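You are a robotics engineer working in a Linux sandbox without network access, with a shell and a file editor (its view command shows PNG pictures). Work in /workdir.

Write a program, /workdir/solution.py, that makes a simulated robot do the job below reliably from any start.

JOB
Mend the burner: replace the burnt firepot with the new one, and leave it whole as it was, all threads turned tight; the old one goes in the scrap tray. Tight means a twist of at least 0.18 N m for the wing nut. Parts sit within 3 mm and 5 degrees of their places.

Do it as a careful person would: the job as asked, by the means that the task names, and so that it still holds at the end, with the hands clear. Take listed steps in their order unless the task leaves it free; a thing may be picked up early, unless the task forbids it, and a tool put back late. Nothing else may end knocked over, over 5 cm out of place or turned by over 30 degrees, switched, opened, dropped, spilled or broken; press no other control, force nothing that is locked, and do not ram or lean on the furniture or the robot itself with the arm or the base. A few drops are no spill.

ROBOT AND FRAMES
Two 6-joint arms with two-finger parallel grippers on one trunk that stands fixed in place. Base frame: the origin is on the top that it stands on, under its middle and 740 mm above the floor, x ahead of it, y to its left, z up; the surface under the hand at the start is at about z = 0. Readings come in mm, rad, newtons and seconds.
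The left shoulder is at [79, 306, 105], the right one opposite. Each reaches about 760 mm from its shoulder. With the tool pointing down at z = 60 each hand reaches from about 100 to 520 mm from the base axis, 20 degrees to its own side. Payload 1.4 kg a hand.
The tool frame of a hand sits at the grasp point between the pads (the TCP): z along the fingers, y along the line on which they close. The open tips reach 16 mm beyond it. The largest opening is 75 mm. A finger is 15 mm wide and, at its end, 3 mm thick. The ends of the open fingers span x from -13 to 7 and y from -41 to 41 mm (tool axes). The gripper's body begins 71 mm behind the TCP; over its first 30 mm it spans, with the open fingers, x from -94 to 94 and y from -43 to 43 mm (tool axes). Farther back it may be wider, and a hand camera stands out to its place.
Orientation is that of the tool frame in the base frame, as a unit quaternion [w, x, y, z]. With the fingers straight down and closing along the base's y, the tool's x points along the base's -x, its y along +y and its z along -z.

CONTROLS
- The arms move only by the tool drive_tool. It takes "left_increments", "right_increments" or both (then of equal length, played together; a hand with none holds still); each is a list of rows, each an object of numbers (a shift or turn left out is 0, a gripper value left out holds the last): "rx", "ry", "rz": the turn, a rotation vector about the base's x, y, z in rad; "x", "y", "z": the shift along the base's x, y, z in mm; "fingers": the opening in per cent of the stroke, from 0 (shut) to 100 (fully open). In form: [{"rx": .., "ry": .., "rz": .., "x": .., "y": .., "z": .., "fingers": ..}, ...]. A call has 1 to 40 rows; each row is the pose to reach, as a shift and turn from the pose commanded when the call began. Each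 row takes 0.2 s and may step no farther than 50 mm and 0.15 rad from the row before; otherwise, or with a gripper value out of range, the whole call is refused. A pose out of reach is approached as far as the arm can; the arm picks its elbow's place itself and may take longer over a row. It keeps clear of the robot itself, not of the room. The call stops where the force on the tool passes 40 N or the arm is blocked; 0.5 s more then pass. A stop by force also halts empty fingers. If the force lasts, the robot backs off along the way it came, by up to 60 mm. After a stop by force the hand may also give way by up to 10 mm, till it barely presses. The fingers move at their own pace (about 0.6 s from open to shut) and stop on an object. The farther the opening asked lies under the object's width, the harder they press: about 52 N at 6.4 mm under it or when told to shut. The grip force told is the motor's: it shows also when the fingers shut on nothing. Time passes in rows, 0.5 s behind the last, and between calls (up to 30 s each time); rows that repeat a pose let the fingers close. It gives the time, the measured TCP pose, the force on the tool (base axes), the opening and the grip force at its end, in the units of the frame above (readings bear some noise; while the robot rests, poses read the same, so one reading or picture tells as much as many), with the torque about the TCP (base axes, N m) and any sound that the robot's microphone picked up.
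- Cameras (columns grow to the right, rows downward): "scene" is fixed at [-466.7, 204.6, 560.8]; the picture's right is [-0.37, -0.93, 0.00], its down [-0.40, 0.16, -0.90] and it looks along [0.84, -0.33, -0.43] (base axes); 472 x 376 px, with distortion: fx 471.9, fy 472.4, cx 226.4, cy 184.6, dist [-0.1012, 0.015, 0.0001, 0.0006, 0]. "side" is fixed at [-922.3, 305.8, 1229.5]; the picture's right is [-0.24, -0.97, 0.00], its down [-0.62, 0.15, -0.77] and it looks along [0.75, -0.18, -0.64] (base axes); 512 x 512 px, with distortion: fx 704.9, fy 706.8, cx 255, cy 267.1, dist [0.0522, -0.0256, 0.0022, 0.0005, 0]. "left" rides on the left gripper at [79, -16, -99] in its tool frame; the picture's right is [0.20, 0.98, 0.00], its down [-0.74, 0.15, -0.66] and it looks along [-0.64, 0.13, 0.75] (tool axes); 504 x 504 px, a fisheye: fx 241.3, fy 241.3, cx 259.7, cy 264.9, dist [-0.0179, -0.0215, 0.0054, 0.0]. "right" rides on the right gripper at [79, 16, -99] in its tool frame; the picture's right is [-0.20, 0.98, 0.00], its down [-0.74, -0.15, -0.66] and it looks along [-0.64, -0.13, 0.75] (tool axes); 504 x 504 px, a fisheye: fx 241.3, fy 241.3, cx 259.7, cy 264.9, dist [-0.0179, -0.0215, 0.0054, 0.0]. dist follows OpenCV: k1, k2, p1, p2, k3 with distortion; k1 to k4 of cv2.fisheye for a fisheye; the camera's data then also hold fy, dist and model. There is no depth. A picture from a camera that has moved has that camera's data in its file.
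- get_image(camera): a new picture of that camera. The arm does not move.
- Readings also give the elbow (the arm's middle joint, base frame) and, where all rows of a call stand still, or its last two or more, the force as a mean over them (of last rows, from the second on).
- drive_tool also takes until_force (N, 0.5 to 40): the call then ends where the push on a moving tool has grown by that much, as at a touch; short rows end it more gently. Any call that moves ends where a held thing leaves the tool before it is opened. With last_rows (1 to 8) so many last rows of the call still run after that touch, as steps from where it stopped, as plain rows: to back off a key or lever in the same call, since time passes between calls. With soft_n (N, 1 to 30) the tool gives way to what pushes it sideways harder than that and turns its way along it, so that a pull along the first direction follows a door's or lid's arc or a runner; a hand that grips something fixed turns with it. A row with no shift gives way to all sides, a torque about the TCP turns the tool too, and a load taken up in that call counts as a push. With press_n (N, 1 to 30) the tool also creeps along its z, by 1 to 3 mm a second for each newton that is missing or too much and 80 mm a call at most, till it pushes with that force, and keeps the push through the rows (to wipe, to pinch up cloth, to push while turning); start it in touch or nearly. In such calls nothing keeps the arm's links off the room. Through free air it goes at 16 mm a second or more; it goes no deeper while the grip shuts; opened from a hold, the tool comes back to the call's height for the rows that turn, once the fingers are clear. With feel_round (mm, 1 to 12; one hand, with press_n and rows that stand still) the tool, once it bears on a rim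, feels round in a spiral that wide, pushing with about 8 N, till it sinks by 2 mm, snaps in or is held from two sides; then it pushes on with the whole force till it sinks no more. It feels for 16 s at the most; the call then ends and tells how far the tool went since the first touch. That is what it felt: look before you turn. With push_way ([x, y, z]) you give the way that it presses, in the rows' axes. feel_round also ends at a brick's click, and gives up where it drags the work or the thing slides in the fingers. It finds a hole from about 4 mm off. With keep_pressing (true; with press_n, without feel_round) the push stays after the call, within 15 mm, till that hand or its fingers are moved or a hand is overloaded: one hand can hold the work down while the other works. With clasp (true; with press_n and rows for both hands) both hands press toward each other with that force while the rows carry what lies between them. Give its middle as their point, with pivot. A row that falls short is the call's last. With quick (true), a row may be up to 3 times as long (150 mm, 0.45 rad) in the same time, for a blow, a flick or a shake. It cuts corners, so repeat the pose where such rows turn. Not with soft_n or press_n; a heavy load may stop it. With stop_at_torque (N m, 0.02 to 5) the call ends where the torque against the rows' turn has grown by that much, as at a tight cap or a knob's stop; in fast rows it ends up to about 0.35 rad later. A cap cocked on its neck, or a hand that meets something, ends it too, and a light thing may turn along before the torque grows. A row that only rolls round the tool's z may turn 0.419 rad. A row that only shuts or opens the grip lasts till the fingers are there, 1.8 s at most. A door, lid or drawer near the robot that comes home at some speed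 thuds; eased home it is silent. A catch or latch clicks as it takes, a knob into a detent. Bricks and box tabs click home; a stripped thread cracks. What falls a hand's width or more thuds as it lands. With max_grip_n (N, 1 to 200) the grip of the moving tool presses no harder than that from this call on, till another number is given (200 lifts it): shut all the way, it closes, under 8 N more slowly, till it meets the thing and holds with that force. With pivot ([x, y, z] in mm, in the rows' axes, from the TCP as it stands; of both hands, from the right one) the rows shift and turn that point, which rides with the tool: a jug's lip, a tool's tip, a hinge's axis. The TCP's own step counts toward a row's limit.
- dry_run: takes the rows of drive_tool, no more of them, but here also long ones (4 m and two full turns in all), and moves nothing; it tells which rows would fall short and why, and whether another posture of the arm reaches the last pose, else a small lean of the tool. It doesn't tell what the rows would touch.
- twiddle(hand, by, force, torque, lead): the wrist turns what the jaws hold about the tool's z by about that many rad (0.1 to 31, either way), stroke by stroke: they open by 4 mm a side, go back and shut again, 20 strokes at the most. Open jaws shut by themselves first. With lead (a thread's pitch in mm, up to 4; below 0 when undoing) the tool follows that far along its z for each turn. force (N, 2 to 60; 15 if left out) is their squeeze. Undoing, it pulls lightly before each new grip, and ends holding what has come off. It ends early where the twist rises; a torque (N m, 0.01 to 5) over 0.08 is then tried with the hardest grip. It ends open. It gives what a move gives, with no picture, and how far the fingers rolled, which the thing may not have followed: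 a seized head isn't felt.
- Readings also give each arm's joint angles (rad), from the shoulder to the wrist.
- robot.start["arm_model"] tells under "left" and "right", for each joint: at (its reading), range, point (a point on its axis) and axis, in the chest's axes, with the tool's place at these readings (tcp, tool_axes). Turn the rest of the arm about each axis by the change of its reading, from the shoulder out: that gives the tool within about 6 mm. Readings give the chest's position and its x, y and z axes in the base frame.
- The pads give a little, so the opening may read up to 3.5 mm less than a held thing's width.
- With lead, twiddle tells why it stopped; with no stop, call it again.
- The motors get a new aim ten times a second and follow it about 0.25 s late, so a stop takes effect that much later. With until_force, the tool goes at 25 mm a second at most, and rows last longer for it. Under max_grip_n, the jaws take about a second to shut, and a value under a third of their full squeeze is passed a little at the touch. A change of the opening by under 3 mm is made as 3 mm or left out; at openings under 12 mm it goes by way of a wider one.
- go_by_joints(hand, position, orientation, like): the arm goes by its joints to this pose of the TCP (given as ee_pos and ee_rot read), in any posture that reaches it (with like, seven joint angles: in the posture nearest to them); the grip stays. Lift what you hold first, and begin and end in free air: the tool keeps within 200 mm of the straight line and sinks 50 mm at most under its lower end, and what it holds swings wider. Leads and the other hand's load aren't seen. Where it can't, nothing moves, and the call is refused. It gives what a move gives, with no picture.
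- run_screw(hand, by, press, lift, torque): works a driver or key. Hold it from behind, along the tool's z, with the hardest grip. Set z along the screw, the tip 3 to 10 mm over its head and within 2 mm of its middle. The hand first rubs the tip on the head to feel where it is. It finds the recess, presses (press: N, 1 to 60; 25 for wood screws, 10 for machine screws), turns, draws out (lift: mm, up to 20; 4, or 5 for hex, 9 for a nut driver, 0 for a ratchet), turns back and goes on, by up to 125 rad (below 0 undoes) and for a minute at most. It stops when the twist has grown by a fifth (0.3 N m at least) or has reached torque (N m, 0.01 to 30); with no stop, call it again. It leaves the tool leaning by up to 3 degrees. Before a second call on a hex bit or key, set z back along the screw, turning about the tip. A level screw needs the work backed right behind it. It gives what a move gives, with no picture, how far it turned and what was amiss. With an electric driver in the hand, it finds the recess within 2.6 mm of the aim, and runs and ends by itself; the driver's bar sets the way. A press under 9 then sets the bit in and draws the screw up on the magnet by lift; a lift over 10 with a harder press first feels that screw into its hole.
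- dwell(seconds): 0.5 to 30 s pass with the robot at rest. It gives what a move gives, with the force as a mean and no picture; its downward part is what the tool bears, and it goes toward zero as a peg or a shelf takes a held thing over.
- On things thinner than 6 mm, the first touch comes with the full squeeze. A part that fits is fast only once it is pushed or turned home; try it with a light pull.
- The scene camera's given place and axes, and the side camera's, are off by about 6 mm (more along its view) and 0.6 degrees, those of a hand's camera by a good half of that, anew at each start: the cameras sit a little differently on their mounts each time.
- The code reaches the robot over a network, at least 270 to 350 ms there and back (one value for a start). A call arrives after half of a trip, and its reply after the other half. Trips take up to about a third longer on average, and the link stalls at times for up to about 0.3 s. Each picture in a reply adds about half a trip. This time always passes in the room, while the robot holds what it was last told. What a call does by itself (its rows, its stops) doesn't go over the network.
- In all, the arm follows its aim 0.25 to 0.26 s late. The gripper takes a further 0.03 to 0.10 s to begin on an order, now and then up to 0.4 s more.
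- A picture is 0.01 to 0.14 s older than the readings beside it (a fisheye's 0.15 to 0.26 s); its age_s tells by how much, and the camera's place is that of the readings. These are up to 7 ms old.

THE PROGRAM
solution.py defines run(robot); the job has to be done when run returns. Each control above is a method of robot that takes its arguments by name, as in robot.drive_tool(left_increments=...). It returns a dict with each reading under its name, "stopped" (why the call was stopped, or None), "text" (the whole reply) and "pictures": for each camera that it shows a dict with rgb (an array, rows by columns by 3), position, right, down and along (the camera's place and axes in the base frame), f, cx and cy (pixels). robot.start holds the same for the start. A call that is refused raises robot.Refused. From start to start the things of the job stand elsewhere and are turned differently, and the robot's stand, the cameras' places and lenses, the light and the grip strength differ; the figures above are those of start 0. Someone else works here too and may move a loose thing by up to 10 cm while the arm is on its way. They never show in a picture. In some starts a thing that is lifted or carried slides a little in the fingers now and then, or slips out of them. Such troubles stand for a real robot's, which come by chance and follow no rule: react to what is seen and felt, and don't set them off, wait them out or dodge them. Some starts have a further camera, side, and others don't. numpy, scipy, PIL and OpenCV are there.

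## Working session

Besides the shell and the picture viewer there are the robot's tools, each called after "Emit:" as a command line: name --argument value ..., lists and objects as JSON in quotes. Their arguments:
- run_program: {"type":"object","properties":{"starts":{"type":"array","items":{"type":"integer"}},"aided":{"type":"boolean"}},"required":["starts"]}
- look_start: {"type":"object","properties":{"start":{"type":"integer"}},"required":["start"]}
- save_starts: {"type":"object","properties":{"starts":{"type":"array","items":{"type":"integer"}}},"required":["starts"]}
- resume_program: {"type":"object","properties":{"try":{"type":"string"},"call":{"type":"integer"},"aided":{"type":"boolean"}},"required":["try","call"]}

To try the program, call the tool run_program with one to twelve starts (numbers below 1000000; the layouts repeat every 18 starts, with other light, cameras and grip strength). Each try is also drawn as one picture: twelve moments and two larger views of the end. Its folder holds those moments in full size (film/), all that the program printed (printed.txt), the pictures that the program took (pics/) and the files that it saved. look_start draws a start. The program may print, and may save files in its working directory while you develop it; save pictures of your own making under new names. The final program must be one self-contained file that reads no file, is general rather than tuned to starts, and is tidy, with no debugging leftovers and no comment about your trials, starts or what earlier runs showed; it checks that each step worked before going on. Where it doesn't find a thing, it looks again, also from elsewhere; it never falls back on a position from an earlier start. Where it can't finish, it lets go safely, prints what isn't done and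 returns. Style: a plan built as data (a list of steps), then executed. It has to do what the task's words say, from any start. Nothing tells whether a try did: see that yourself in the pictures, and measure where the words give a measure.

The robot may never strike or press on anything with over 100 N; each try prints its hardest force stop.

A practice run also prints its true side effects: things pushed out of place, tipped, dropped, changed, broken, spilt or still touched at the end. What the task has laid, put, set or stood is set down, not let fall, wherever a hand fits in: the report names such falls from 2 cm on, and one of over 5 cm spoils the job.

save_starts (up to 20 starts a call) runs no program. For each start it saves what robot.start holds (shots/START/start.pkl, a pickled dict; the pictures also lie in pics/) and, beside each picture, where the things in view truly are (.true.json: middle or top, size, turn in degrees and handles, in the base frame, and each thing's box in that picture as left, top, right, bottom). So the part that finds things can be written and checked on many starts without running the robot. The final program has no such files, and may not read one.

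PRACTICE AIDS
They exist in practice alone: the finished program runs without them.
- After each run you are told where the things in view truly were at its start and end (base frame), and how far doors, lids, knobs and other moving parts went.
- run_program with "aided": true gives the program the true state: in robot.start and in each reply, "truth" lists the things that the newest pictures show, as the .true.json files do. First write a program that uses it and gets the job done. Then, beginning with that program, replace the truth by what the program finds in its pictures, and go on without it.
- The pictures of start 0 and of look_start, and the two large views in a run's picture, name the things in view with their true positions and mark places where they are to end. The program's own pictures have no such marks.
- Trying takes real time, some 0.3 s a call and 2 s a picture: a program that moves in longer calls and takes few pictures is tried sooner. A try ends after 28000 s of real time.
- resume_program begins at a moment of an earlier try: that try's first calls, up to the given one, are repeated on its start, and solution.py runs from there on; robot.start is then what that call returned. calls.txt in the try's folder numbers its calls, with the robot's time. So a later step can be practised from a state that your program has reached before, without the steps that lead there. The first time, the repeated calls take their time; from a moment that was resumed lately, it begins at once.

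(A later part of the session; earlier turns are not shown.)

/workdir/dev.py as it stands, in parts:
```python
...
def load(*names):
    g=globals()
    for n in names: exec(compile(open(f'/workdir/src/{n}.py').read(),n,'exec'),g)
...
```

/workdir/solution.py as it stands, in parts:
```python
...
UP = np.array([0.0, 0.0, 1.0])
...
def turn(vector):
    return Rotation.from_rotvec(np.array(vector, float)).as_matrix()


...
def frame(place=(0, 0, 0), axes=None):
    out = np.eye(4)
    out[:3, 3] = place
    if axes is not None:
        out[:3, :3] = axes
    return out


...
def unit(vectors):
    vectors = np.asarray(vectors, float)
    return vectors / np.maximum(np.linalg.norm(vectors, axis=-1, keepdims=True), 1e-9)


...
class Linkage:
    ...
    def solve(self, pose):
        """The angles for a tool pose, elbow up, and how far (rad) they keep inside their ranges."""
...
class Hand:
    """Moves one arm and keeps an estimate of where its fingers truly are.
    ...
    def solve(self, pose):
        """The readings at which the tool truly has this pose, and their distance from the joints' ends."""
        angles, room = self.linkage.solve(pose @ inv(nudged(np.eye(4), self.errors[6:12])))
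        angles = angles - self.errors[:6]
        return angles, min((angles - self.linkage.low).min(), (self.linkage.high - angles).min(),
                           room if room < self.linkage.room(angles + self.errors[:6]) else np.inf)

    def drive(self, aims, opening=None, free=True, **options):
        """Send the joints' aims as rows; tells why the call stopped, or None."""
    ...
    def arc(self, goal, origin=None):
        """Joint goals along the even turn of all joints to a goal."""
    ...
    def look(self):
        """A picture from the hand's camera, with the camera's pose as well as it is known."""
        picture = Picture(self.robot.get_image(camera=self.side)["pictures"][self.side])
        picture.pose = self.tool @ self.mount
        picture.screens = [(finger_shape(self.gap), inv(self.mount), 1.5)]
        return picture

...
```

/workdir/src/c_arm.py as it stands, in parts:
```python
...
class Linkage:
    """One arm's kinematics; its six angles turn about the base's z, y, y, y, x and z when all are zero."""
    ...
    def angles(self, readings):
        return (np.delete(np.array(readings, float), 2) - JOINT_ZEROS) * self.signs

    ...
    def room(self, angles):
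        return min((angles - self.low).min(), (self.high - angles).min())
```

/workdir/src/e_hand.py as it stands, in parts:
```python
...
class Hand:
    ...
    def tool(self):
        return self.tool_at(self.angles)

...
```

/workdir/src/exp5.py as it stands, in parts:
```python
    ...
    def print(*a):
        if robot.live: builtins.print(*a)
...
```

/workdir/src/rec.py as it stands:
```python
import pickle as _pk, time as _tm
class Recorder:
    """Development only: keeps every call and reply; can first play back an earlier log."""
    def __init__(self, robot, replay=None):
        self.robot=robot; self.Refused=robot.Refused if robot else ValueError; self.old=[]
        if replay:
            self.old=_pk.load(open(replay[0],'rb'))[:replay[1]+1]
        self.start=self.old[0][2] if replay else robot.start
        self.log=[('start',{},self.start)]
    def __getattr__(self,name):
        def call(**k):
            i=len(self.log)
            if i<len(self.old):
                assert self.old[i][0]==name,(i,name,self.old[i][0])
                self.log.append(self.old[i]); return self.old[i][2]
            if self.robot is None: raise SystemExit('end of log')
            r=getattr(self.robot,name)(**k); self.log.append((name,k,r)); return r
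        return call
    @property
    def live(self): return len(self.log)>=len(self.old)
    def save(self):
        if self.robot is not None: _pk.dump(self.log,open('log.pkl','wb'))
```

View /workdir/pics/z.png

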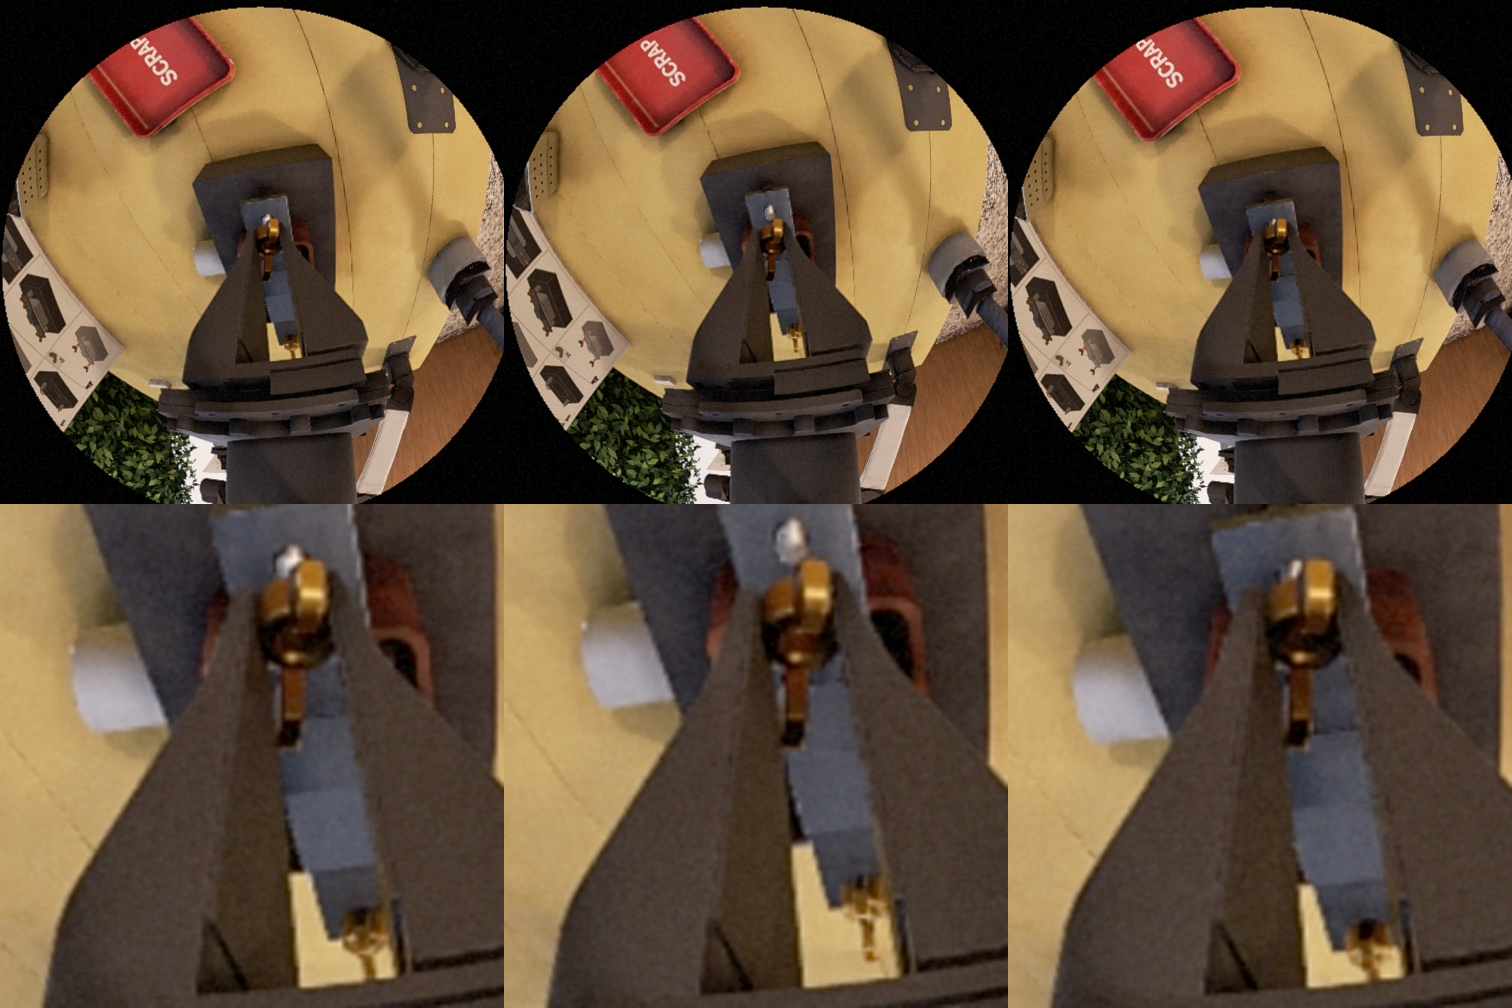

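```bash
cd /workdir && cat > t11.py <<'EOF'
from dev import *
d=pickle.load(open('shots/8/start.pkl','rb'))
for s in ('left','right'):
    L=Linkage(d,s); print(s,L.low,L.high,L.angles(d[s+'_joint angles']),L.foot[:3,3])
L=Linkage(d,'left')
for sh in (-0.4,-0.2,0,0.2):
  for lean in (20,30,40):
    l=np.radians(lean)
    q=np.array([0,sh,-l-sh+0.03,-0.03,0,0])
    T=L.tool(q); print(sh,lean,T[:3,3]-L.foot[:3,3]+[0,0,105],T[:3,2],L.room(q))
print(d['text'][:3000])
EOF
python t11.py
```

```text
left [-3.02 -1.54 -1.54 -3.11 -1.54 -2.06] [ 2.58  2.06  1.48 -0.03  1.54  2.06] [-0.01  0.44 -0.4  -0.05 -0.    0.01] [ 59.8 300.  105. ]
right [-2.58 -1.54 -1.54 -3.11 -1.54 -2.06] [ 3.02  2.06  1.48 -0.03  1.54  2.06] [ 0.01  0.45 -0.29 -0.14  0.01 -0.01] [  59.8 -300.   105. ]
-0.4 20 [171.85   0.   241.13] [ 0.34  0.   -0.94] -0.004906326794896582
-0.4 30 [186.57   0.   286.97] [ 0.5   0.   -0.87] -0.004906326794896582
-0.4 40 [193.1    0.   334.68] [ 0.64  0.   -0.77] -0.004906326794896582
-0.2 20 [222.21   0.   256.7 ] [ 0.34  0.   -0.94] -0.004906326794896582
-0.2 30 [236.92   0.   302.55] [ 0.5   0.   -0.87] -0.004906326794896582
-0.2 40 [243.46   0.   350.26] [ 0.64  0.   -0.77] -0.004906326794896582
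0 20 [274.65   0.   261.97] [ 0.34  0.   -0.94] -0.004906326794896582
0 30 [289.37   0.   307.81] [ 0.5   0.   -0.87] -0.004906326794896582
0 40 [295.9    0.   355.52] [ 0.64  0.   -0.77] -0.004906326794896582
0.2 20 [327.1   0.  256.7] [ 0.34  0.   -0.94] -0.004906326794896582
0.2 30 [341.82   0.   302.55] [ 0.5   0.   -0.87] -0.004906326794896582
0.2 40 [348.35   0.   350.26] [ 0.64  0.   -0.77] -0.004906326794896582
t: 0.0
left_ee_pos: [397.7, 295.2, 152.2]
left_ee_rot: [0.002, 0.0, 1.0, -0.003]
left_force: [-0.1, -0.5, -0.8]
left_ft_torque: [-0.02, 0.0, 0.01]
left_finger_gap: 75.0
left_grasp_force: 0.0
left_joint angles: [0.01, 0.443, 0.0, 1.171, 1.524, 1.566, 0.01]
left_elbow: [193.0, 299.2, 343.1]
right_ee_pos: [397.4, -295.6, 124.2]
right_ee_rot: [-0.008, 0.002, 1.0, 0.003]
right_force: [1.1, -0.5, 0.6]
right_ft_torque: [0.01, 0.02, -0.03]
right_finger_gap: 75.0
right_grasp_force: 0.0
right_joint angles: [0.009, 0.445, 0.0, 1.285, 1.428, 1.564, 0.012]
right_elbow: [194.1, -298.9, 342.9]
chest position: [-0.2, -0.0, 105.0]
chest axes: [[1.0, 0.0, 0.0], [0.0, 1.0, 0.0], [0.0, 0.0, 1.0]]
```

```bash
cd /workdir && cat > src/exp6.py <<'EOF'
np.set_printoptions(precision=2,suppress=True,linewidth=170)
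def run(robot):
    robot=Recorder(robot)
    try: go(robot)
    finally: robot.save()
def go(robot):
    Hs=[Hand(robot,s) for s in ('left','right')]
    for H in Hs:
        T=H.tool; goals=[]
        out=unit((T[:3,3]-H.linkage.foot[:3,3])*[1,1,0])
        for z in np.arange(T[2,3]+20,305,20):
            for lean in np.radians(np.arange(0,70,1.0)):
                q,room=H.solve(frame((T[0,3],T[1,3],z),turn(np.cross(out,UP)*lean)@T[:3,:3]))
                if room>0.02: break
            goals+=H.arc(q,goals[-1] if goals else None)
        print(H.side,np.degrees(lean),len(goals),H.drive(goals),H.tool[:3,3])
        l=np.radians(34)
        H.high=np.array([0,-0.1,-l+0.1+0.08,-0.08,0,0])
        H.drive(H.arc(H.high))
    for H in Hs:
        inward=-1 if H.side=='left' else 1
        for sw,roll in ((0,0),(0,110),(40,110),(40,0),(40,-110),(0,-110),(-35,-110),(-35,0),(0,0)):
            q=H.high+np.radians([sw*inward,0,0,0,0,roll*inward])
            st=H.drive(H.arc(q)); H.look()
            print(H.side,sw,roll,st,H.reply['t'],np.degrees(H.angles-q))
EOF
cat src/[a-e]_*.py src/rec.py src/exp6.py > solution.py
```

```text
(no output)
```

Emit:
run_program --starts '[0,1,2,3,4,5,6,7,8,10,11,13]' --aided true

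```text
start 0: the program ran to its end; ended at 74 s after 40 calls; force stops 0; side effects: none; picture: runs/007_start0/film.png
truly, at the start (base frame, mm): burner base middle [250.0, 88.0, 48.0], turned -58.0 degrees; new firepot middle [288.0, -143.0, 30.0], turned 48.0 degrees; baffle bar middle [238.0, 81.0, 92.0], turned -58.0 degrees; wing nut middle [202.0, 138.0, 98.0], turned -58.0 degrees; wing nut middle [273.0, 23.0, 98.0], turned -58.0 degrees; burnt firepot middle [238.0, 81.0, 52.0], turned -58.0 degrees; scrap tray top [455.0, -184.0, 4.0], turned 11.0 degrees; scrap tray middle [455.0, -184.0, 11.0], turned 11.0 degrees; white tile shard middle [163.0, 516.0, 9.0], turned -136.0 degrees; leaflet middle [524.0, 174.0, 133.0], turned -40.0 degrees
truly, at the end (base frame, mm): burner base middle [250.0, 88.0, 48.0], turned -58.0 degrees; new firepot middle [288.0, -143.0, 30.0], turned 48.0 degrees; baffle bar middle [238.0, 81.0, 92.0], turned -58.0 degrees; wing nut middle [202.0, 138.0, 98.0], turned -58.0 degrees; wing nut middle [273.0, 23.0, 98.0], turned -58.0 degrees; burnt firepot middle [238.0, 81.0, 52.0], turned -58.0 degrees; scrap tray top [455.0, -184.0, 4.0], turned 11.0 degrees; leaflet middle [518.0, 169.0, 133.0], turned -38.0 degrees; scrap tray middle [455.0, -184.0, 11.0], turned 11.0 degrees; white tile shard middle [163.0, 516.0, 9.0], turned -136.0 degrees
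left 31.0 9 None [381.71 410.61 296.1 ]
right 32.0 9 None [ 400.26 -295.67  298.96]
left 0 0 None 9.5 [ 0.11  0.4  -0.31  0.07  0.13 -0.29]
left 0 110 None 14.6 [-0.92  0.34  0.26 -0.22  0.93  1.31]
left 40 110 None 17.4 [-0.22 -0.57  1.3  -0.62  0.53  0.39]
left 40 0 None 22.4 [-0.28  0.4  -0.54  0.36  0.3  -0.69]
left 40 -110 None 27.5 [ 0.12  0.4  -0.54  0.36 -0.27 -0.91]
left 0 -110 None 30.3 [-0.17  0.34  0.09  0.01 -0.22 -0.11]
left -35 -110 None 32.9 [-0.22  0.4  -0.19  0.01  0.01  0.12]
left -35 0 None 37.9 [-0.11  0.4  -0.54  0.7  -0.1   0.4 ]
left 0 0 None 40.5 [ 0.11  0.34 -0.94  0.76 -0.27  0.17]
right 0 0 None 42.2 [-0.52  0.8  -0.71  0.47  0.27  0.29]
right 0 110 None 47.2 [ 0.    0.34 -0.14  0.18  0.1  -0.62]
right 40 110 None 50.0 [ 0.22  0.23  0.38 -0.39  0.22 -0.22]
right 40 0 None 55.0 [ 0.11  0.23  0.21 -0.1   0.27  0.52]
right 40 -110 None 60.0 [ 0.11  0.23 -0.02  0.18 -0.01  0.11]
right 0 -110 None 62.7 [ 0.29  0.34 -0.54  0.36 -0.3  -0.18]
right -35 -110 None 65.3 [ 0.62 -0.86  1.81 -0.39 -0.41 -0.01]
right -35 0 None 70.5 [-0.81  1.2  -2.83  1.56  1.42  0.17]
right 0 0 None 73.1 [-1.38  1.6  -1.91  1.39  1.42  0.92]

start 1: the program ran to its end; ended at 74 s after 40 calls; force stops 0; side effects: none; picture: runs/007_start1/film.png
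truly, at the start (base frame, mm): burner base middle [399.0, 183.0, 48.0], turned -23.0 degrees; new firepot middle [224.0, -56.0, 30.0], turned 174.0 degrees; baffle bar middle [394.0, 169.0, 92.0], turned -23.0 degrees; wing nut middle [331.0, 195.0, 98.0], turned -23.0 degrees; wing nut middle [456.0, 142.0, 98.0], turned -23.0 degrees; burnt firepot middle [394.0, 169.0, 52.0], turned -23.0 degrees; scrap tray top [430.0, -177.0, 4.0], turned 64.0 degrees; scrap tray middle [430.0, -177.0, 11.0], turned 64.0 degrees; leaflet middle [647.0, 148.0, 133.0], turned -83.0 degrees; white tile shard middle [630.0, 500.0, 9.0], turned 179.0 degrees
truly, at the end (base frame, mm): burner base middle [399.0, 183.0, 48.0], turned -23.0 degrees; new firepot middle [224.0, -56.0, 30.0], turned 174.0 degrees; baffle bar middle [394.0, 169.0, 92.0], turned -23.0 degrees; wing nut middle [331.0, 195.0, 98.0], turned -23.0 degrees; wing nut middle [456.0, 142.0, 98.0], turned -23.0 degrees; burnt firepot middle [394.0, 169.0, 52.0], turned -23.0 degrees; scrap tray top [430.0, -177.0, 4.0], turned 64.0 degrees; scrap tray middle [430.0, -177.0, 11.0], turned 64.0 degrees; leaflet middle [647.0, 148.0, 133.0], turned -83.0 degrees
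left 31.0 9 None [400.51 295.86 296.53]
right 32.0 9 None [ 401.46 -294.68  298.33]
left 0 0 None 9.4 [-0.4   0.23 -0.19  0.3   0.01  0.29]
left 0 110 None 14.6 [ 0.11  0.23 -0.42  0.3  -0.1   0.51]
left 40 110 None 17.4 [ 0.7   0.11 -0.14  0.01 -0.5  -0.01]
left 40 0 None 22.5 [-0.11 -0.17  0.89 -0.5   0.18 -0.11]
left 40 -110 None 27.5 [-0.28  0.06 -0.02  0.3   0.41  0.01]
left 0 -110 None 30.3 [-0.8   0.11 -0.31  0.47  0.58  0.18]
left -35 -110 None 32.9 [-0.51  0.23 -0.31  0.07  0.7   0.18]
left -35 0 None 37.9 [ 0.18  0.11 -0.19  0.07  0.13  0.52]
left 0 0 None 40.5 [ 0.17  0.06  0.26 -0.33  0.01  0.29]
right 0 0 None 42.1 [ 0.11 -0.29  1.01 -0.1  -0.13 -0.29]
right 0 110 None 47.2 [-0.52 -0.29  0.49 -0.1   0.27 -0.11]
right 40 110 None 50.2 [-0.18 -0.57  1.01 -0.39  0.39  0.12]
right 40 0 None 55.3 [-0.12 -0.29 -0.02  0.01 -0.41  0.17]
right 40 -110 None 60.4 [-0.29  0.23 -1.    0.99 -0.01  0.79]
right 0 -110 None 63.1 [ 0.    0.11 -0.54  0.58  0.1   0.11]
right -35 -110 None 65.7 [ 0.91  0.52 -1.34  0.58 -0.81 -0.41]
right -35 0 None 70.7 [-0.29  1.03 -0.94  0.3  -0.13 -0.92]
right 0 0 None 73.3 [-1.09  0.74 -0.71  0.01  0.5  -0.11]

start 2: the program ran to its end; ended at 70 s after 40 calls; force stops 0; side effects: none; picture: runs/007_start2/film.png
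truly, at the start (base frame, mm): burner base middle [303.0, -61.0, 48.0], turned -68.0 degrees; new firepot middle [408.0, -207.0, 30.0], turned 22.0 degrees; baffle bar middle [289.0, -67.0, 92.0], turned -68.0 degrees; wing nut middle [263.0, -4.0, 98.0], turned -68.0 degrees; wing nut middle [314.0, -130.0, 98.0], turned -68.0 degrees; burnt firepot middle [289.0, -67.0, 52.0], turned -68.0 degrees; scrap tray top [743.0, -276.0, 4.0], turned 82.0 degrees; white tile shard middle [304.0, 374.0, 9.0], turned -136.0 degrees; leaflet middle [549.0, 60.0, 133.0], turned -31.0 degrees; scrap tray middle [743.0, -276.0, 11.0], turned 82.0 degrees
truly, at the end (base frame, mm): burner base middle [303.0, -61.0, 48.0], turned -68.0 degrees; new firepot middle [408.0, -207.0, 30.0], turned 22.0 degrees; baffle bar middle [289.0, -67.0, 92.0], turned -68.0 degrees; wing nut middle [263.0, -4.0, 98.0], turned -68.0 degrees; wing nut middle [314.0, -130.0, 98.0], turned -68.0 degrees; burnt firepot middle [289.0, -67.0, 52.0], turned -68.0 degrees; scrap tray top [743.0, -276.0, 4.0], turned 82.0 degrees; white tile shard middle [304.0, 374.0, 9.0], turned -136.0 degrees; leaflet middle [549.0, 60.0, 133.0], turned -31.0 degrees
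left 31.0 9 None [399.55 295.64 294.8 ]
right 32.0 9 None [ 398.19 -295.24  297.25]
left 0 0 None 8.8 [-0.17  0.34 -0.14  0.36  0.01  0.29]
left 0 110 None 13.6 [-0.17  0.11  0.26  0.01  0.01  0.51]
left 40 110 None 16.2 [ 0.52  0.06  0.49 -0.33  0.01  0.22]
left 40 0 None 21.1 [ 0.01 -0.06  0.38 -0.22  0.01 -0.52]
left 40 -110 None 26.1 [ 0.01  0.11 -0.02  0.07  0.18 -0.39]
left 0 -110 None 28.7 [-0.57  0.23 -0.31  0.18  0.18 -0.28]
left -35 -110 None 31.2 [-0.51  0.4  -0.31  0.18  0.3  -0.39]
left -35 0 None 36.0 [0.12 0.23 0.09 0.01 0.18 0.  ]
left 0 0 None 38.5 [ 0.92 -0.17  0.49 -0.1  -0.22  0.29]
right 0 0 None 39.9 [-0.17  0.06 -0.31  0.18  0.27  0.11]
right 0 110 None 44.8 [-0.29  0.34 -0.94  0.7   0.62  0.12]
right 40 110 None 47.5 [-0.81  0.4  -0.82  0.58  0.79  0.52]
right 40 0 None 52.4 [-0.01  0.63 -1.11  0.47 -0.01  0.57]
right 40 -110 None 57.2 [ 0.11  0.8  -0.94  0.47 -0.13  0.51]
right 0 -110 None 60.0 [ 0.57  0.63 -0.54  0.36 -0.3   0.11]
right -35 -110 None 62.5 [ 0.51  0.23 -0.31  0.3  -0.18 -0.01]
right -35 0 None 67.4 [ 0.39  0.4  -0.31  0.36 -0.3  -0.52]
right 0 0 None 69.8 [ 0.    0.74 -0.54  0.3  -0.3  -0.11]

start 3: the program ran to its end; ended at 75 s after 40 calls; force stops 0; side effects: none; picture: runs/007_start3/film.png
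truly, at the start (base frame, mm): burner base middle [313.0, -40.0, 48.0], turned -64.0 degrees; new firepot middle [312.0, -230.0, 30.0], turned 135.0 degrees; baffle bar middle [300.0, -46.0, 92.0], turned -64.0 degrees; wing nut middle [270.0, 15.0, 98.0], turned -64.0 degrees; wing nut middle [330.0, -107.0, 98.0], turned -64.0 degrees; burnt firepot middle [300.0, -46.0, 52.0], turned -64.0 degrees; scrap tray top [467.0, -332.0, 4.0], turned 51.0 degrees; scrap tray middle [467.0, -332.0, 11.0], turned 51.0 degrees; white tile shard middle [127.0, 480.0, 9.0], turned -136.0 degrees; leaflet middle [444.0, 139.0, 133.0], turned -47.0 degrees
truly, at the end (base frame, mm): burner base middle [313.0, -40.0, 48.0], turned -64.0 degrees; new firepot middle [312.0, -230.0, 30.0], turned 135.0 degrees; baffle bar middle [300.0, -46.0, 92.0], turned -64.0 degrees; wing nut middle [270.0, 15.0, 98.0], turned -64.0 degrees; wing nut middle [330.0, -107.0, 98.0], turned -64.0 degrees; burnt firepot middle [300.0, -46.0, 52.0], turned -64.0 degrees; scrap tray top [467.0, -332.0, 4.0], turned 51.0 degrees; leaflet middle [438.0, 127.0, 133.0], turned -45.0 degrees; scrap tray middle [467.0, -332.0, 11.0], turned 51.0 degrees; white tile shard middle [127.0, 480.0, 9.0], turned -136.0 degrees
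left 28.0 8 None [294.13 379.5  287.52]
right 29.999999999999996 9 None [ 400.01 -295.55  290.44]
left 0 0 None 9.3 [ 0.29  0.34 -0.31  0.3   0.18 -0.29]
left 0 110 None 14.5 [ 0.11  0.34 -0.54  0.36  0.13  0.68]
left 40 110 None 17.3 [ 0.41  0.11  0.67 -0.39  0.13  0.22]
left 40 0 None 22.5 [ 0.18  0.34 -0.19  0.01 -0.22 -0.69]
left 40 -110 None 27.8 [ 0.01  0.34 -0.19 -0.1   0.01 -0.39]
left 0 -110 None 30.7 [-0.8  -0.29  0.78 -0.5   0.18 -0.22]
left -35 -110 None 33.4 [ 0.12  0.11 -0.02 -0.33 -0.1  -0.51]
left -35 0 None 38.6 [ 0.29  0.11  0.26 -0.62  0.01  0.57]
left 0 0 None 41.5 [ 0.4   0.23 -0.02 -0.33  0.13  0.8 ]
right 0 0 None 43.2 [ 0.    0.06  0.09  0.18  0.1  -0.29]
right 0 110 None 48.5 [ 0.    0.11 -0.14  0.07  0.1  -0.39]
right 40 110 None 51.3 [-0.41 -0.17  0.67  0.01 -0.13 -0.39]
right 40 0 None 56.4 [-0.12 -0.06  0.09  0.07 -0.13  0.57]
right 40 -110 None 61.6 [-0.12 -0.06  0.09  0.07 -0.13  0.39]
right 0 -110 None 64.5 [ 0.69 -0.06 -0.02  0.18 -0.3   0.22]
right -35 -110 None 67.0 [ 0.28  0.11 -0.42  0.18 -0.18  0.39]
right -35 0 None 72.1 [-0.29  0.11 -0.31  0.07  0.22 -0.29]
right 0 0 None 74.7 [-1.09  0.11 -0.19  0.07  0.5  -0.11]

start 4: the program ran to its end; ended at 73 s after 40 calls; force stops 0; side effects: none; picture: runs/007_start4/film.png
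truly, at the start (base frame, mm): burner base middle [175.0, 56.0, 48.0], turned -35.0 degrees; new firepot middle [366.0, 58.0, 30.0], turned -60.0 degrees; baffle bar middle [167.0, 43.0, 92.0], turned -35.0 degrees; wing nut middle [111.0, 82.0, 98.0], turned -35.0 degrees; wing nut middle [223.0, 5.0, 98.0], turned -35.0 degrees; burnt firepot middle [167.0, 43.0, 52.0], turned -35.0 degrees; scrap tray top [692.0, 88.0, 4.0], turned 101.0 degrees; leaflet middle [399.0, 327.0, 133.0], turned -13.0 degrees; scrap tray middle [692.0, 88.0, 11.0], turned 101.0 degrees
truly, at the end (base frame, mm): burner base middle [175.0, 56.0, 48.0], turned -35.0 degrees; new firepot middle [366.0, 58.0, 30.0], turned -60.0 degrees; baffle bar middle [167.0, 43.0, 92.0], turned -35.0 degrees; wing nut middle [111.0, 82.0, 98.0], turned -35.0 degrees; wing nut middle [223.0, 5.0, 98.0], turned -35.0 degrees; burnt firepot middle [167.0, 43.0, 52.0], turned -35.0 degrees; scrap tray top [692.0, 88.0, 4.0], turned 101.0 degrees; leaflet middle [399.0, 327.0, 133.0], turned -13.0 degrees
left 28.0 8 None [389.16 222.32 280.14]
right 32.0 9 None [ 398.5  -295.21  300.36]
left 0 0 None 9.1 [ 0.11  0.11  0.26 -0.1  -0.22  0.11]
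left 0 110 None 14.0 [ 0.11  0.11 -0.19  0.07 -0.1   0.39]
left 40 110 None 16.8 [ 0.52  0.11 -0.02 -0.33 -0.39 -0.01]
left 40 0 None 21.8 [ 0.01  0.11  0.09 -0.33  0.13 -0.4 ]
left 40 -110 None 26.8 [-0.22  0.11  0.09 -0.1   0.18 -0.51]
left 0 -110 None 29.5 [-0.17  0.63 -0.42  0.18  0.41 -0.28]
left -35 -110 None 32.1 [-0.22  0.4   0.09  0.01  0.41  0.01]
left -35 0 None 37.2 [-0.28  0.11 -0.02  0.01  0.18  0.52]
left 0 0 None 39.7 [ 0.52 -0.17  0.26  0.07 -0.5  -0.11]
right 0 0 None 41.2 [ 0.    0.63 -0.54  0.36 -0.13 -0.11]
right 0 110 None 46.2 [ 0.17  0.4   0.26 -0.22 -0.18 -0.91]
right 40 110 None 49.1 [-0.41  0.06  1.01 -0.79 -0.01  0.29]
right 40 0 None 54.1 [-0.29 -0.06  1.18 -0.62  0.27  1.09]
right 40 -110 None 59.1 [-0.29 -0.17  0.78 -0.39 -0.13  0.39]
right 0 -110 None 61.9 [ 0.11 -0.57  0.89 -0.39 -0.3   0.22]
right -35 -110 None 64.4 [ 0.11 -0.69  0.78 -0.5  -0.3   0.22]
right -35 0 None 69.7 [-0.29 -0.29  0.26 -0.1   0.22 -0.52]
right 0 0 None 72.3 [-0.97 -0.06  0.67 -0.62  0.79 -0.11]

start 5: the program ran to its end; ended at 72 s after 40 calls; force stops 0; side effects: none; picture: runs/007_start5/film.png
truly, at the start (base frame, mm): burner base middle [392.0, -94.0, 48.0], turned -32.0 degrees; new firepot middle [204.0, 65.0, 30.0], turned 14.0 degrees; baffle bar middle [385.0, -107.0, 92.0], turned -32.0 degrees; wing nut middle [327.0, -71.0, 98.0], turned -32.0 degrees; wing nut middle [442.0, -143.0, 98.0], turned -32.0 degrees; burnt firepot middle [385.0, -107.0, 52.0], turned -32.0 degrees; scrap tray top [454.0, -355.0, 4.0], turned 51.0 degrees; scrap tray middle [454.0, -355.0, 11.0], turned 51.0 degrees; leaflet middle [530.0, 124.0, 133.0], turned -48.0 degrees; white tile shard middle [127.0, 480.0, 9.0], turned -136.0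 degrees
truly, at the end (base frame, mm): burner base middle [392.0, -94.0, 48.0], turned -32.0 degrees; new firepot middle [204.0, 65.0, 30.0], turned 14.0 degrees; baffle bar middle [385.0, -107.0, 92.0], turned -32.0 degrees; wing nut middle [327.0, -71.0, 98.0], turned -32.0 degrees; wing nut middle [442.0, -143.0, 98.0], turned -32.0 degrees; burnt firepot middle [385.0, -107.0, 52.0], turned -32.0 degrees; scrap tray top [454.0, -355.0, 4.0], turned 51.0 degrees; scrap tray middle [454.0, -355.0, 11.0], turned 51.0 degrees; leaflet middle [530.0, 124.0, 133.0], turned -48.0 degrees; white tile shard middle [127.0, 480.0, 9.0], turned -136.0 degrees
left 29.999999999999996 8 None [300.91 243.13 291.35]
right 32.0 9 None [ 399.74 -293.84  298.66]
left 0 0 None 8.8 [-0.   -0.57  0.89  0.18 -0.62  0.11]
left 0 110 None 13.7 [ 0.4  -0.17 -0.02  0.18 -0.62 -0.01]
left 40 110 None 16.5 [ 0.7  -0.46 -0.02  0.18 -0.79 -0.52]
left 40 0 None 21.4 [-0.39  0.06 -0.31  0.3   0.3  -0.11]
left 40 -110 None 26.4 [-0.22  0.34 -0.82  0.58  0.3  -0.68]
left 0 -110 None 29.2 [-0.11  0.63 -0.94  0.58  0.01 -0.28]
left -35 -110 None 31.9 [-0.79  0.52 -1.11  0.58  0.7   0.29]
left -35 0 None 37.0 [ 0.29  0.34 -0.14  0.07 -0.1   0.  ]
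left 0 0 None 39.5 [ 0.4   0.11 -0.02  0.01 -0.22 -0.29]
right 0 0 None 41.1 [ 0.4  -0.29  1.01 -0.1  -0.13 -0.29]
right 0 110 None 46.0 [-0.29 -0.06 -0.02  0.07  0.27  0.01]
right 40 110 None 48.9 [-1.21  0.34 -0.71  0.3   0.79  0.41]
right 40 0 None 53.9 [ 0.79  0.11 -0.14  0.07 -0.41  0.11]
right 40 -110 None 59.0 [ 0.79  0.74 -1.11  0.99 -0.81 -0.01]
right 0 -110 None 61.7 [ 0.4   0.92 -1.23  0.76 -0.53 -0.12]
right -35 -110 None 64.3 [ 1.42  0.92 -1.    0.76 -0.81 -0.81]
right -35 0 None 69.2 [-0.92  0.74 -0.59  0.07  0.5  -0.4 ]
right 0 0 None 71.8 [-1.2   0.4  -0.19 -0.1   1.08  0.11]

start 6: the program ran to its end; ended at 71 s after 40 calls; force stops 0; side effects: none; picture: runs/007_start6/film.png
truly, at the start (base frame, mm): burner base middle [312.0, -173.0, 48.0], turned 8.0 degrees; new firepot middle [515.0, -257.0, 30.0], turned 143.0 degrees; baffle bar middle [314.0, -188.0, 92.0], turned 8.0 degrees; wing nut middle [247.0, -197.0, 98.0], turned 8.0 degrees; wing nut middle [382.0, -178.0, 98.0], turned 8.0 degrees; burnt firepot middle [314.0, -188.0, 52.0], turned 8.0 degrees; scrap tray top [612.0, -77.0, 4.0], turned 131.0 degrees; leaflet middle [480.0, 196.0, 133.0], turned 16.0 degrees; scrap tray middle [612.0, -77.0, 11.0], turned 131.0 degrees
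truly, at the end (base frame, mm): burner base middle [312.0, -173.0, 48.0], turned 8.0 degrees; new firepot middle [515.0, -257.0, 30.0], turned 143.0 degrees; baffle bar middle [314.0, -188.0, 92.0], turned 8.0 degrees; wing nut middle [247.0, -197.0, 98.0], turned 8.0 degrees; wing nut middle [382.0, -178.0, 98.0], turned 8.0 degrees; burnt firepot middle [314.0, -188.0, 52.0], turned 8.0 degrees; scrap tray top [612.0, -77.0, 4.0], turned 131.0 degrees; leaflet middle [480.0, 194.0, 133.0], turned 16.0 degrees
left 28.0 8 None [399.03 301.07 280.44]
right 32.0 9 None [ 399.65 -296.79  297.9 ]
left 0 0 None 8.6 [ 0.11  0.52 -0.42  0.47 -0.22  0.17]
left 0 110 None 13.5 [ 0.29  0.4  -0.42  0.36 -0.27  0.28]
left 40 110 None 16.4 [ 0.7   0.63 -0.59  0.18 -0.62 -0.01]
left 40 0 None 21.3 [-0.22  0.23 -0.02 -0.22  0.13 -0.4 ]
left 40 -110 None 26.2 [-0.39  0.34 -0.42  0.07  0.58 -0.39]
left 0 -110 None 28.9 [-0.8   0.11 -0.14  0.18  0.7  -0.28]
left -35 -110 None 31.4 [-0.39  0.23 -0.31  0.18  0.53 -0.22]
left -35 0 None 36.3 [ 0.12  0.11 -0.02 -0.1   0.01  0.29]
left 0 0 None 38.7 [ 0.57  0.11  0.21 -0.1  -0.22  0.29]
right 0 0 None 40.2 [-0.11  0.74 -0.54  0.3   0.22 -0.  ]
right 0 110 None 45.2 [ 0.    0.11  0.38 -0.22 -0.3  -0.62]
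right 40 110 None 47.9 [-0.41 -0.29  0.89 -0.5   0.22 -0.11]
right 40 0 None 52.9 [-0.01 -0.29  0.67 -0.1  -0.01  0.4 ]
right 40 -110 None 57.8 [-0.12 -0.29  0.67 -0.22  0.27  0.51]
right 0 -110 None 60.6 [ 0.   -0.46  1.41 -0.62  0.1   0.39]
right -35 -110 None 63.0 [-0.18 -0.46  0.61 -0.62  0.27  0.39]
right -35 0 None 67.9 [-0.29  0.23 -0.71  0.7   0.5  -0.11]
right 0 0 None 70.4 [-0.8   0.23 -0.94  0.76  0.68  0.17]

start 7: the program ran to its end; ended at 75 s after 40 calls; force stops 0; side effects: none; picture: runs/007_start7/film.png
truly, at the start (base frame, mm): burner base middle [251.0, 82.0, 48.0], turned -92.0 degrees; new firepot middle [369.0, -102.0, 30.0], turned -4.0 degrees; baffle bar middle [236.0, 82.0, 92.0], turned -92.0 degrees; wing nut middle [238.0, 150.0, 98.0], turned -92.0 degrees; wing nut middle [234.0, 14.0, 98.0], turned -92.0 degrees; burnt firepot middle [236.0, 82.0, 52.0], turned -92.0 degrees; scrap tray top [510.0, -273.0, 4.0], turned 12.0 degrees; scrap tray middle [510.0, -273.0, 11.0], turned 12.0 degrees; white tile shard middle [163.0, 516.0, 9.0], turned -136.0 degrees; leaflet middle [548.0, 154.0, 133.0], turned -38.0 degrees
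truly, at the end (base frame, mm): burner base middle [251.0, 82.0, 48.0], turned -92.0 degrees; new firepot middle [369.0, -102.0, 30.0], turned -4.0 degrees; baffle bar middle [236.0, 82.0, 92.0], turned -92.0 degrees; wing nut middle [238.0, 150.0, 98.0], turned -92.0 degrees; wing nut middle [234.0, 14.0, 98.0], turned -92.0 degrees; burnt firepot middle [236.0, 82.0, 52.0], turned -92.0 degrees; scrap tray top [510.0, -273.0, 4.0], turned 12.0 degrees; leaflet middle [548.0, 154.0, 133.0], turned -38.0 degrees; scrap tray middle [510.0, -273.0, 11.0], turned 12.0 degrees; white tile shard middle [163.0, 516.0, 9.0], turned -136.0 degrees
left 32.0 9 None [292.09 373.5  300.16]
right 29.000000000000004 8 None [ 397.39 -299.03  280.23]
left 0 0 None 9.2 [-0.   -0.06  0.21  0.47  0.01  0.  ]
left 0 110 None 14.3 [-0.    0.11 -0.19  0.47  0.01  0.51]
left 40 110 None 17.2 [ 0.41 -0.17 -0.54  0.58 -0.68 -0.41]
left 40 0 None 22.4 [ 0.18  0.34 -1.    0.7  -0.1  -0.4 ]
left 40 -110 None 27.4 [ 0.12  0.63 -1.11  0.76 -0.1  -0.62]
left 0 -110 None 30.5 [-0.8   0.8  -0.94  0.47  0.53  0.81]
left -35 -110 None 33.1 [-1.08  0.11  0.09 -0.1   1.21  0.92]
left -35 0 None 38.2 [ 0.01  0.4  -0.14 -0.1   0.3   0.69]
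left 0 0 None 41.1 [ 0.69  0.34  0.21 -0.33 -0.27 -0.29]
right 0 0 None 42.7 [ 0.11  0.52 -0.19 -0.22 -0.3  -0.17]
right 0 110 None 47.8 [ 0.    0.23 -0.14  0.01 -0.13 -0.39]
right 40 110 None 50.7 [-0.12 -0.06 -0.82  0.58  0.5   0.29]
right 40 0 None 55.7 [ 0.11  0.23 -0.59  0.7  -0.13  0.57]
right 40 -110 None 60.8 [ 0.11  0.52 -1.    0.7  -0.13  0.51]
right 0 -110 None 63.6 [ 0.97  0.8  -0.59  0.7  -1.1  -0.92]
right -35 -110 None 66.3 [ 0.79  0.11 -0.42  0.58 -0.81 -0.98]
right -35 0 None 71.5 [-0.12  1.15 -2.03  1.1   0.27 -0.52]
right 0 0 None 74.2 [-1.09  1.03 -1.    0.76  1.19  0.92]

start 8: the program ran to its end; ended at 72 s after 40 calls; force stops 0; side effects: none; picture: runs/007_start8/film.png
truly, at the start (base frame, mm): burner base middle [252.0, -53.0, 48.0], turned -46.0 degrees; new firepot middle [444.0, 173.0, 30.0], turned -95.0 degrees; baffle bar middle [242.0, -63.0, 92.0], turned -46.0 degrees; wing nut middle [194.0, -15.0, 98.0], turned -46.0 degrees; wing nut middle [289.0, -112.0, 98.0], turned -46.0 degrees; burnt firepot middle [242.0, -63.0, 52.0], turned -46.0 degrees; scrap tray top [471.0, -18.0, 4.0], turned -67.0 degrees; leaflet middle [378.0, 377.0, 133.0], turned -3.0 degrees; scrap tray middle [471.0, -18.0, 11.0], turned -67.0 degrees
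truly, at the end (base frame, mm): burner base middle [252.0, -53.0, 48.0], turned -46.0 degrees; new firepot middle [444.0, 173.0, 30.0], turned -95.0 degrees; baffle bar middle [242.0, -63.0, 92.0], turned -46.0 degrees; wing nut middle [194.0, -15.0, 98.0], turned -46.0 degrees; wing nut middle [289.0, -112.0, 98.0], turned -46.0 degrees; burnt firepot middle [242.0, -63.0, 52.0], turned -46.0 degrees; scrap tray top [471.0, -18.0, 4.0], turned -67.0 degrees; leaflet middle [378.0, 377.0, 133.0], turned -3.0 degrees; scrap tray middle [471.0, -18.0, 11.0], turned -67.0 degrees
left 29.000000000000004 7 None [403.07 294.33 286.78]
right 32.0 9 None [ 400.81 -295.91  298.49]
left 0 0 None 8.9 [-0.17  0.34 -0.42  0.18 -0.1   0.29]
left 0 110 None 13.9 [-0.11 -0.17  0.21  0.18  0.13  0.51]
left 40 110 None 16.6 [ 0.7  -1.15  0.89  0.36 -0.68 -0.81]
left 40 0 None 21.5 [-0.28 -0.34  0.61  0.18  0.01  0.  ]
left 40 -110 None 26.5 [-0.39 -0.57  1.07 -0.1   0.13 -0.28]
left 0 -110 None 29.2 [-0.17 -0.97  1.58 -0.73  0.18  0.58]
left -35 -110 None 31.7 [-0.22 -0.74  0.38 -0.33  0.58  0.7 ]
left -35 0 None 36.6 [ 0.41  0.8  -2.08  1.39 -1.02  0.  ]
left 0 0 None 39.1 [ 0.92  0.74 -0.54  0.99 -1.08 -1.09]
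right 0 0 None 40.6 [ 0.    0.8  -0.71  0.18  0.27 -0.29]
right 0 110 None 45.8 [-0.17  0.63 -0.59  0.36  0.22 -0.22]
right 40 110 None 48.5 [-0.12  0.4  -0.94  0.58  0.1  -0.39]
right 40 0 None 53.4 [-0.12  0.23  0.09  0.01 -0.01  0.52]
right 40 -110 None 58.3 [-0.01  0.23  0.21 -0.1  -0.13  0.39]
right 0 -110 None 61.1 [ 0.92  0.23  0.09  0.3  -0.41 -0.18]
right -35 -110 None 63.8 [-0.01  0.34 -0.14  0.3  -0.53 -0.12]
right -35 0 None 68.7 [-0.81  0.4  -0.31 -0.22  0.39 -0.29]
right 0 0 None 71.2 [-0.8  -0.29  0.78 -0.62  0.39 -0.11]

start 10: the program ran to its end; ended at 75 s after 40 calls; force stops 0; side effects: none; picture: runs/007_start10/film.png
truly, at the start (base frame, mm): burner base middle [272.0, 325.0, 48.0], turned -90.0 degrees; new firepot middle [408.0, 297.0, 30.0], turned -112.0 degrees; baffle bar middle [257.0, 326.0, 92.0], turned -90.0 degrees; wing nut middle [257.0, 394.0, 98.0], turned -90.0 degrees; wing nut middle [256.0, 258.0, 98.0], turned -90.0 degrees; burnt firepot middle [257.0, 326.0, 52.0], turned -90.0 degrees; scrap tray top [534.0, -29.0, 4.0], turned 13.0 degrees; leaflet middle [687.0, 374.0, 133.0], turned -100.0 degrees; scrap tray middle [534.0, -29.0, 11.0], turned 13.0 degrees
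truly, at the end (base frame, mm): burner base middle [272.0, 325.0, 48.0], turned -90.0 degrees; new firepot middle [408.0, 297.0, 30.0], turned -112.0 degrees; baffle bar middle [257.0, 326.0, 92.0], turned -90.0 degrees; wing nut middle [257.0, 394.0, 98.0], turned -90.0 degrees; wing nut middle [256.0, 258.0, 98.0], turned -90.0 degrees; burnt firepot middle [257.0, 326.0, 52.0], turned -90.0 degrees; scrap tray top [534.0, -29.0, 4.0], turned 13.0 degrees; leaflet middle [687.0, 374.0, 133.0], turned -100.0 degrees
left 32.0 9 None [401.34 295.42 301.43]
right 32.0 9 None [ 403.   -294.63  298.49]
left 0 0 None 9.4 [-0.    0.23 -0.71  0.01 -0.5   0.17]
left 0 110 None 14.4 [ 0.11  0.23 -1.23  0.99 -0.5   0.51]
left 40 110 None 17.4 [ 0.81  0.4  -0.59  0.76 -1.08 -0.92]
left 40 0 None 22.4 [-0.11  0.8  -1.63  0.76  0.18 -0.17]
left 40 -110 None 27.6 [ 0.12  0.92 -0.59  0.07 -0.5  -1.02]
left 0 -110 None 30.5 [-0.52 -0.57  1.18 -0.5   0.3   0.98]
left -35 -110 None 33.2 [ 0.01 -0.46 -0.19  0.18 -0.27  0.18]
left -35 0 None 38.3 [-0.11  1.32 -2.2   1.67 -0.1   0.57]
left 0 0 None 41.0 [ 0.69  1.03 -0.71  0.58 -0.79 -0.69]
right 0 0 None 42.7 [-0.17  0.06 -0.19  0.07  0.62  0.11]
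right 0 110 None 47.9 [-0.69  0.34 -1.4   1.1   1.02  0.12]
right 40 110 None 50.8 [-0.58  0.23 -1.74  1.27  1.02  0.12]
right 40 0 None 55.8 [-0.41  0.23 -0.14  0.07  0.5   0.97]
right 40 -110 None 61.0 [-0.41  0.34 -0.02  0.01  0.27  0.91]
right 0 -110 None 63.9 [ 0.8   0.52  0.21 -0.39 -0.41 -0.41]
right -35 -110 None 66.8 [ 1.02  0.74 -0.31 -0.33 -0.99 -0.98]
right -35 0 None 71.9 [-0.52  0.52 -0.02 -0.62  0.22 -0.92]
right 0 0 None 74.6 [-1.2   0.23  0.89 -0.73  0.91  0.11]

start 11: the program ran to its end; ended at 76 s after 40 calls; force stops 0; side effects: none; picture: runs/007_start11/film.png
truly, at the start (base frame, mm): burner base middle [220.0, 113.0, 48.0], turned -48.0 degrees; new firepot middle [456.0, -126.0, 30.0], turned -167.0 degrees; baffle bar middle [209.0, 102.0, 92.0], turned -48.0 degrees; wing nut middle [163.0, 153.0, 98.0], turned -48.0 degrees; wing nut middle [254.0, 52.0, 98.0], turned -48.0 degrees; burnt firepot middle [209.0, 102.0, 52.0], turned -48.0 degrees; scrap tray top [610.0, 112.0, 4.0], turned -20.0 degrees; leaflet middle [419.0, 356.0, 133.0], turned -1.0 degrees; scrap tray middle [610.0, 112.0, 11.0], turned -20.0 degrees
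truly, at the end (base frame, mm): burner base middle [220.0, 113.0, 48.0], turned -48.0 degrees; new firepot middle [456.0, -126.0, 30.0], turned -167.0 degrees; baffle bar middle [209.0, 102.0, 92.0], turned -48.0 degrees; wing nut middle [163.0, 153.0, 98.0], turned -48.0 degrees; wing nut middle [254.0, 52.0, 98.0], turned -48.0 degrees; burnt firepot middle [209.0, 102.0, 52.0], turned -48.0 degrees; scrap tray top [610.0, 112.0, 4.0], turned -20.0 degrees; leaflet middle [419.0, 356.0, 133.0], turned -1.0 degrees
left 28.0 8 None [387.42 220.99 280.56]
right 32.0 9 None [ 402.8  -296.11  297.44]
left 0 0 None 9.6 [-0.11  0.06 -0.02 -0.1  -0.1   0.17]
left 0 110 None 14.8 [ 0.29  0.74 -1.63  0.87 -0.68  0.28]
left 40 110 None 17.8 [ 0.81  1.43 -2.03  1.39 -0.91 -0.41]
left 40 0 None 22.9 [ 0.41  0.11  0.61 -0.73 -0.62 -0.8 ]
left 40 -110 None 28.0 [ 0.29 -0.17  1.3  -0.73 -0.22 -0.62]
left 0 -110 None 31.0 [ 0.11 -0.17  1.18 -0.73  0.13 -0.22]
left -35 -110 None 33.6 [-0.11  0.11 -0.71  0.36  0.3  -0.11]
left -35 0 None 38.8 [ 0.41  0.23 -0.94  0.47 -0.39 -0.11]
left 0 0 None 41.5 [ 1.38  0.4  -0.94  0.58 -1.02 -0.69]
right 0 0 None 43.3 [-0.29  0.4  -0.31  0.47  0.27  0.11]
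right 0 110 None 48.4 [ 0.   -0.69  1.58 -0.62 -0.41 -0.51]
right 40 110 None 51.3 [ 0.79 -1.09  1.01 -0.73 -0.7  -0.39]
right 40 0 None 56.5 [ 0.28  0.06 -0.42  0.87 -0.53 -0.  ]
right 40 -110 None 61.6 [-0.18  0.4  -0.71  0.76  0.27  0.28]
right 0 -110 None 64.6 [ 0.    0.4  -0.42  0.18 -0.13 -0.41]
right -35 -110 None 67.4 [ 0.39  0.11 -0.59  0.36 -0.3  -0.58]
right -35 0 None 72.4 [ 0.11  0.4  -1.11  0.76 -0.01 -0.97]
right 0 0 None 75.1 [-0.57  0.8  -1.63  0.99  0.68  0.17]

start 13: the program ran to its end; ended at 75 s after 40 calls; force stops 0; side effects: none; picture: runs/007_start13/film.png
truly, at the start (base frame, mm): burner base middle [266.0, 36.0, 48.0], turned -77.0 degrees; new firepot middle [432.0, -92.0, 30.0], turned 93.0 degrees; baffle bar middle [251.0, 32.0, 92.0], turned -77.0 degrees; wing nut middle [236.0, 99.0, 98.0], turned -77.0 degrees; wing nut middle [266.0, -34.0, 98.0], turned -77.0 degrees; burnt firepot middle [251.0, 32.0, 52.0], turned -77.0 degrees; scrap tray top [561.0, -341.0, 4.0], turned 62.0 degrees; leaflet middle [504.0, 208.0, 133.0], turned -44.0 degrees; scrap tray middle [561.0, -341.0, 11.0], turned 62.0 degrees; white tile shard middle [233.0, 445.0, 9.0], turned -136.0 degrees
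truly, at the end (base frame, mm): burner base middle [266.0, 36.0, 48.0], turned -77.0 degrees; new firepot middle [432.0, -92.0, 30.0], turned 93.0 degrees; baffle bar middle [251.0, 32.0, 92.0], turned -77.0 degrees; wing nut middle [236.0, 99.0, 98.0], turned -77.0 degrees; wing nut middle [266.0, -34.0, 98.0], turned -77.0 degrees; burnt firepot middle [251.0, 32.0, 52.0], turned -77.0 degrees; scrap tray top [561.0, -341.0, 4.0], turned 62.0 degrees; leaflet middle [504.0, 208.0, 133.0], turned -44.0 degrees; white tile shard middle [233.0, 445.0, 9.0], turned -136.0 degrees; scrap tray middle [561.0, -341.0, 11.0], turned 62.0 degrees
left 29.000000000000004 8 None [299.74 243.31 286.17]
right 28.0 8 None [ 412.37 -294.42  289.46]
left 0 0 None 8.9 [-0.17 -0.46  0.67  0.3  -0.27  0.29]
left 0 110 None 14.1 [-0.29 -0.06  0.09  0.18  0.01  0.62]
left 40 110 None 16.9 [ 0.12 -0.06 -0.02  0.18 -0.27  0.11]
left 40 0 None 22.1 [ 0.12  0.06 -0.14  0.18  0.01 -0.29]
left 40 -110 None 27.3 [ 0.12  0.06  0.09  0.07  0.01 -0.39]
left 0 -110 None 30.1 [-0.17  0.4  -0.54  0.18  0.41  0.01]
left -35 -110 None 32.9 [ 0.12  0.8  -1.11  0.58  0.13  0.01]
left -35 0 None 37.9 [ 0.12  0.11  0.21 -0.33  0.13  0.29]
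left 0 0 None 40.5 [ 0.4  -0.29  1.3  -0.79 -0.1  -0.11]
right 0 0 None 42.2 [-0.11  0.23 -0.19  0.07 -0.01 -0.29]
right 0 110 None 47.3 [ 1.72 -3.15  4.79 -1.82 -3.22 -2.11]
right 40 110 None 50.2 [ 0.22 -1.38  1.47 -1.59 -0.81 -0.68]
right 40 0 None 55.2 [ 0.79 -0.57  0.26 -0.22 -0.53  0.29]
right 40 -110 None 60.5 [ 0.28 -0.17 -0.31 -0.33 -0.3   0.28]
right 0 -110 None 63.3 [-0.17 -0.29 -0.14  0.01  0.79  1.2 ]
right -35 -110 None 66.0 [ 0.22  0.11 -0.31 -0.1   0.39  0.62]
right -35 0 None 71.1 [-0.58  0.06  0.09 -0.22  0.1  -0.29]
right 0 0 None 73.9 [-0.4  -0.06  0.67 -0.62 -0.53 -0.97]
```

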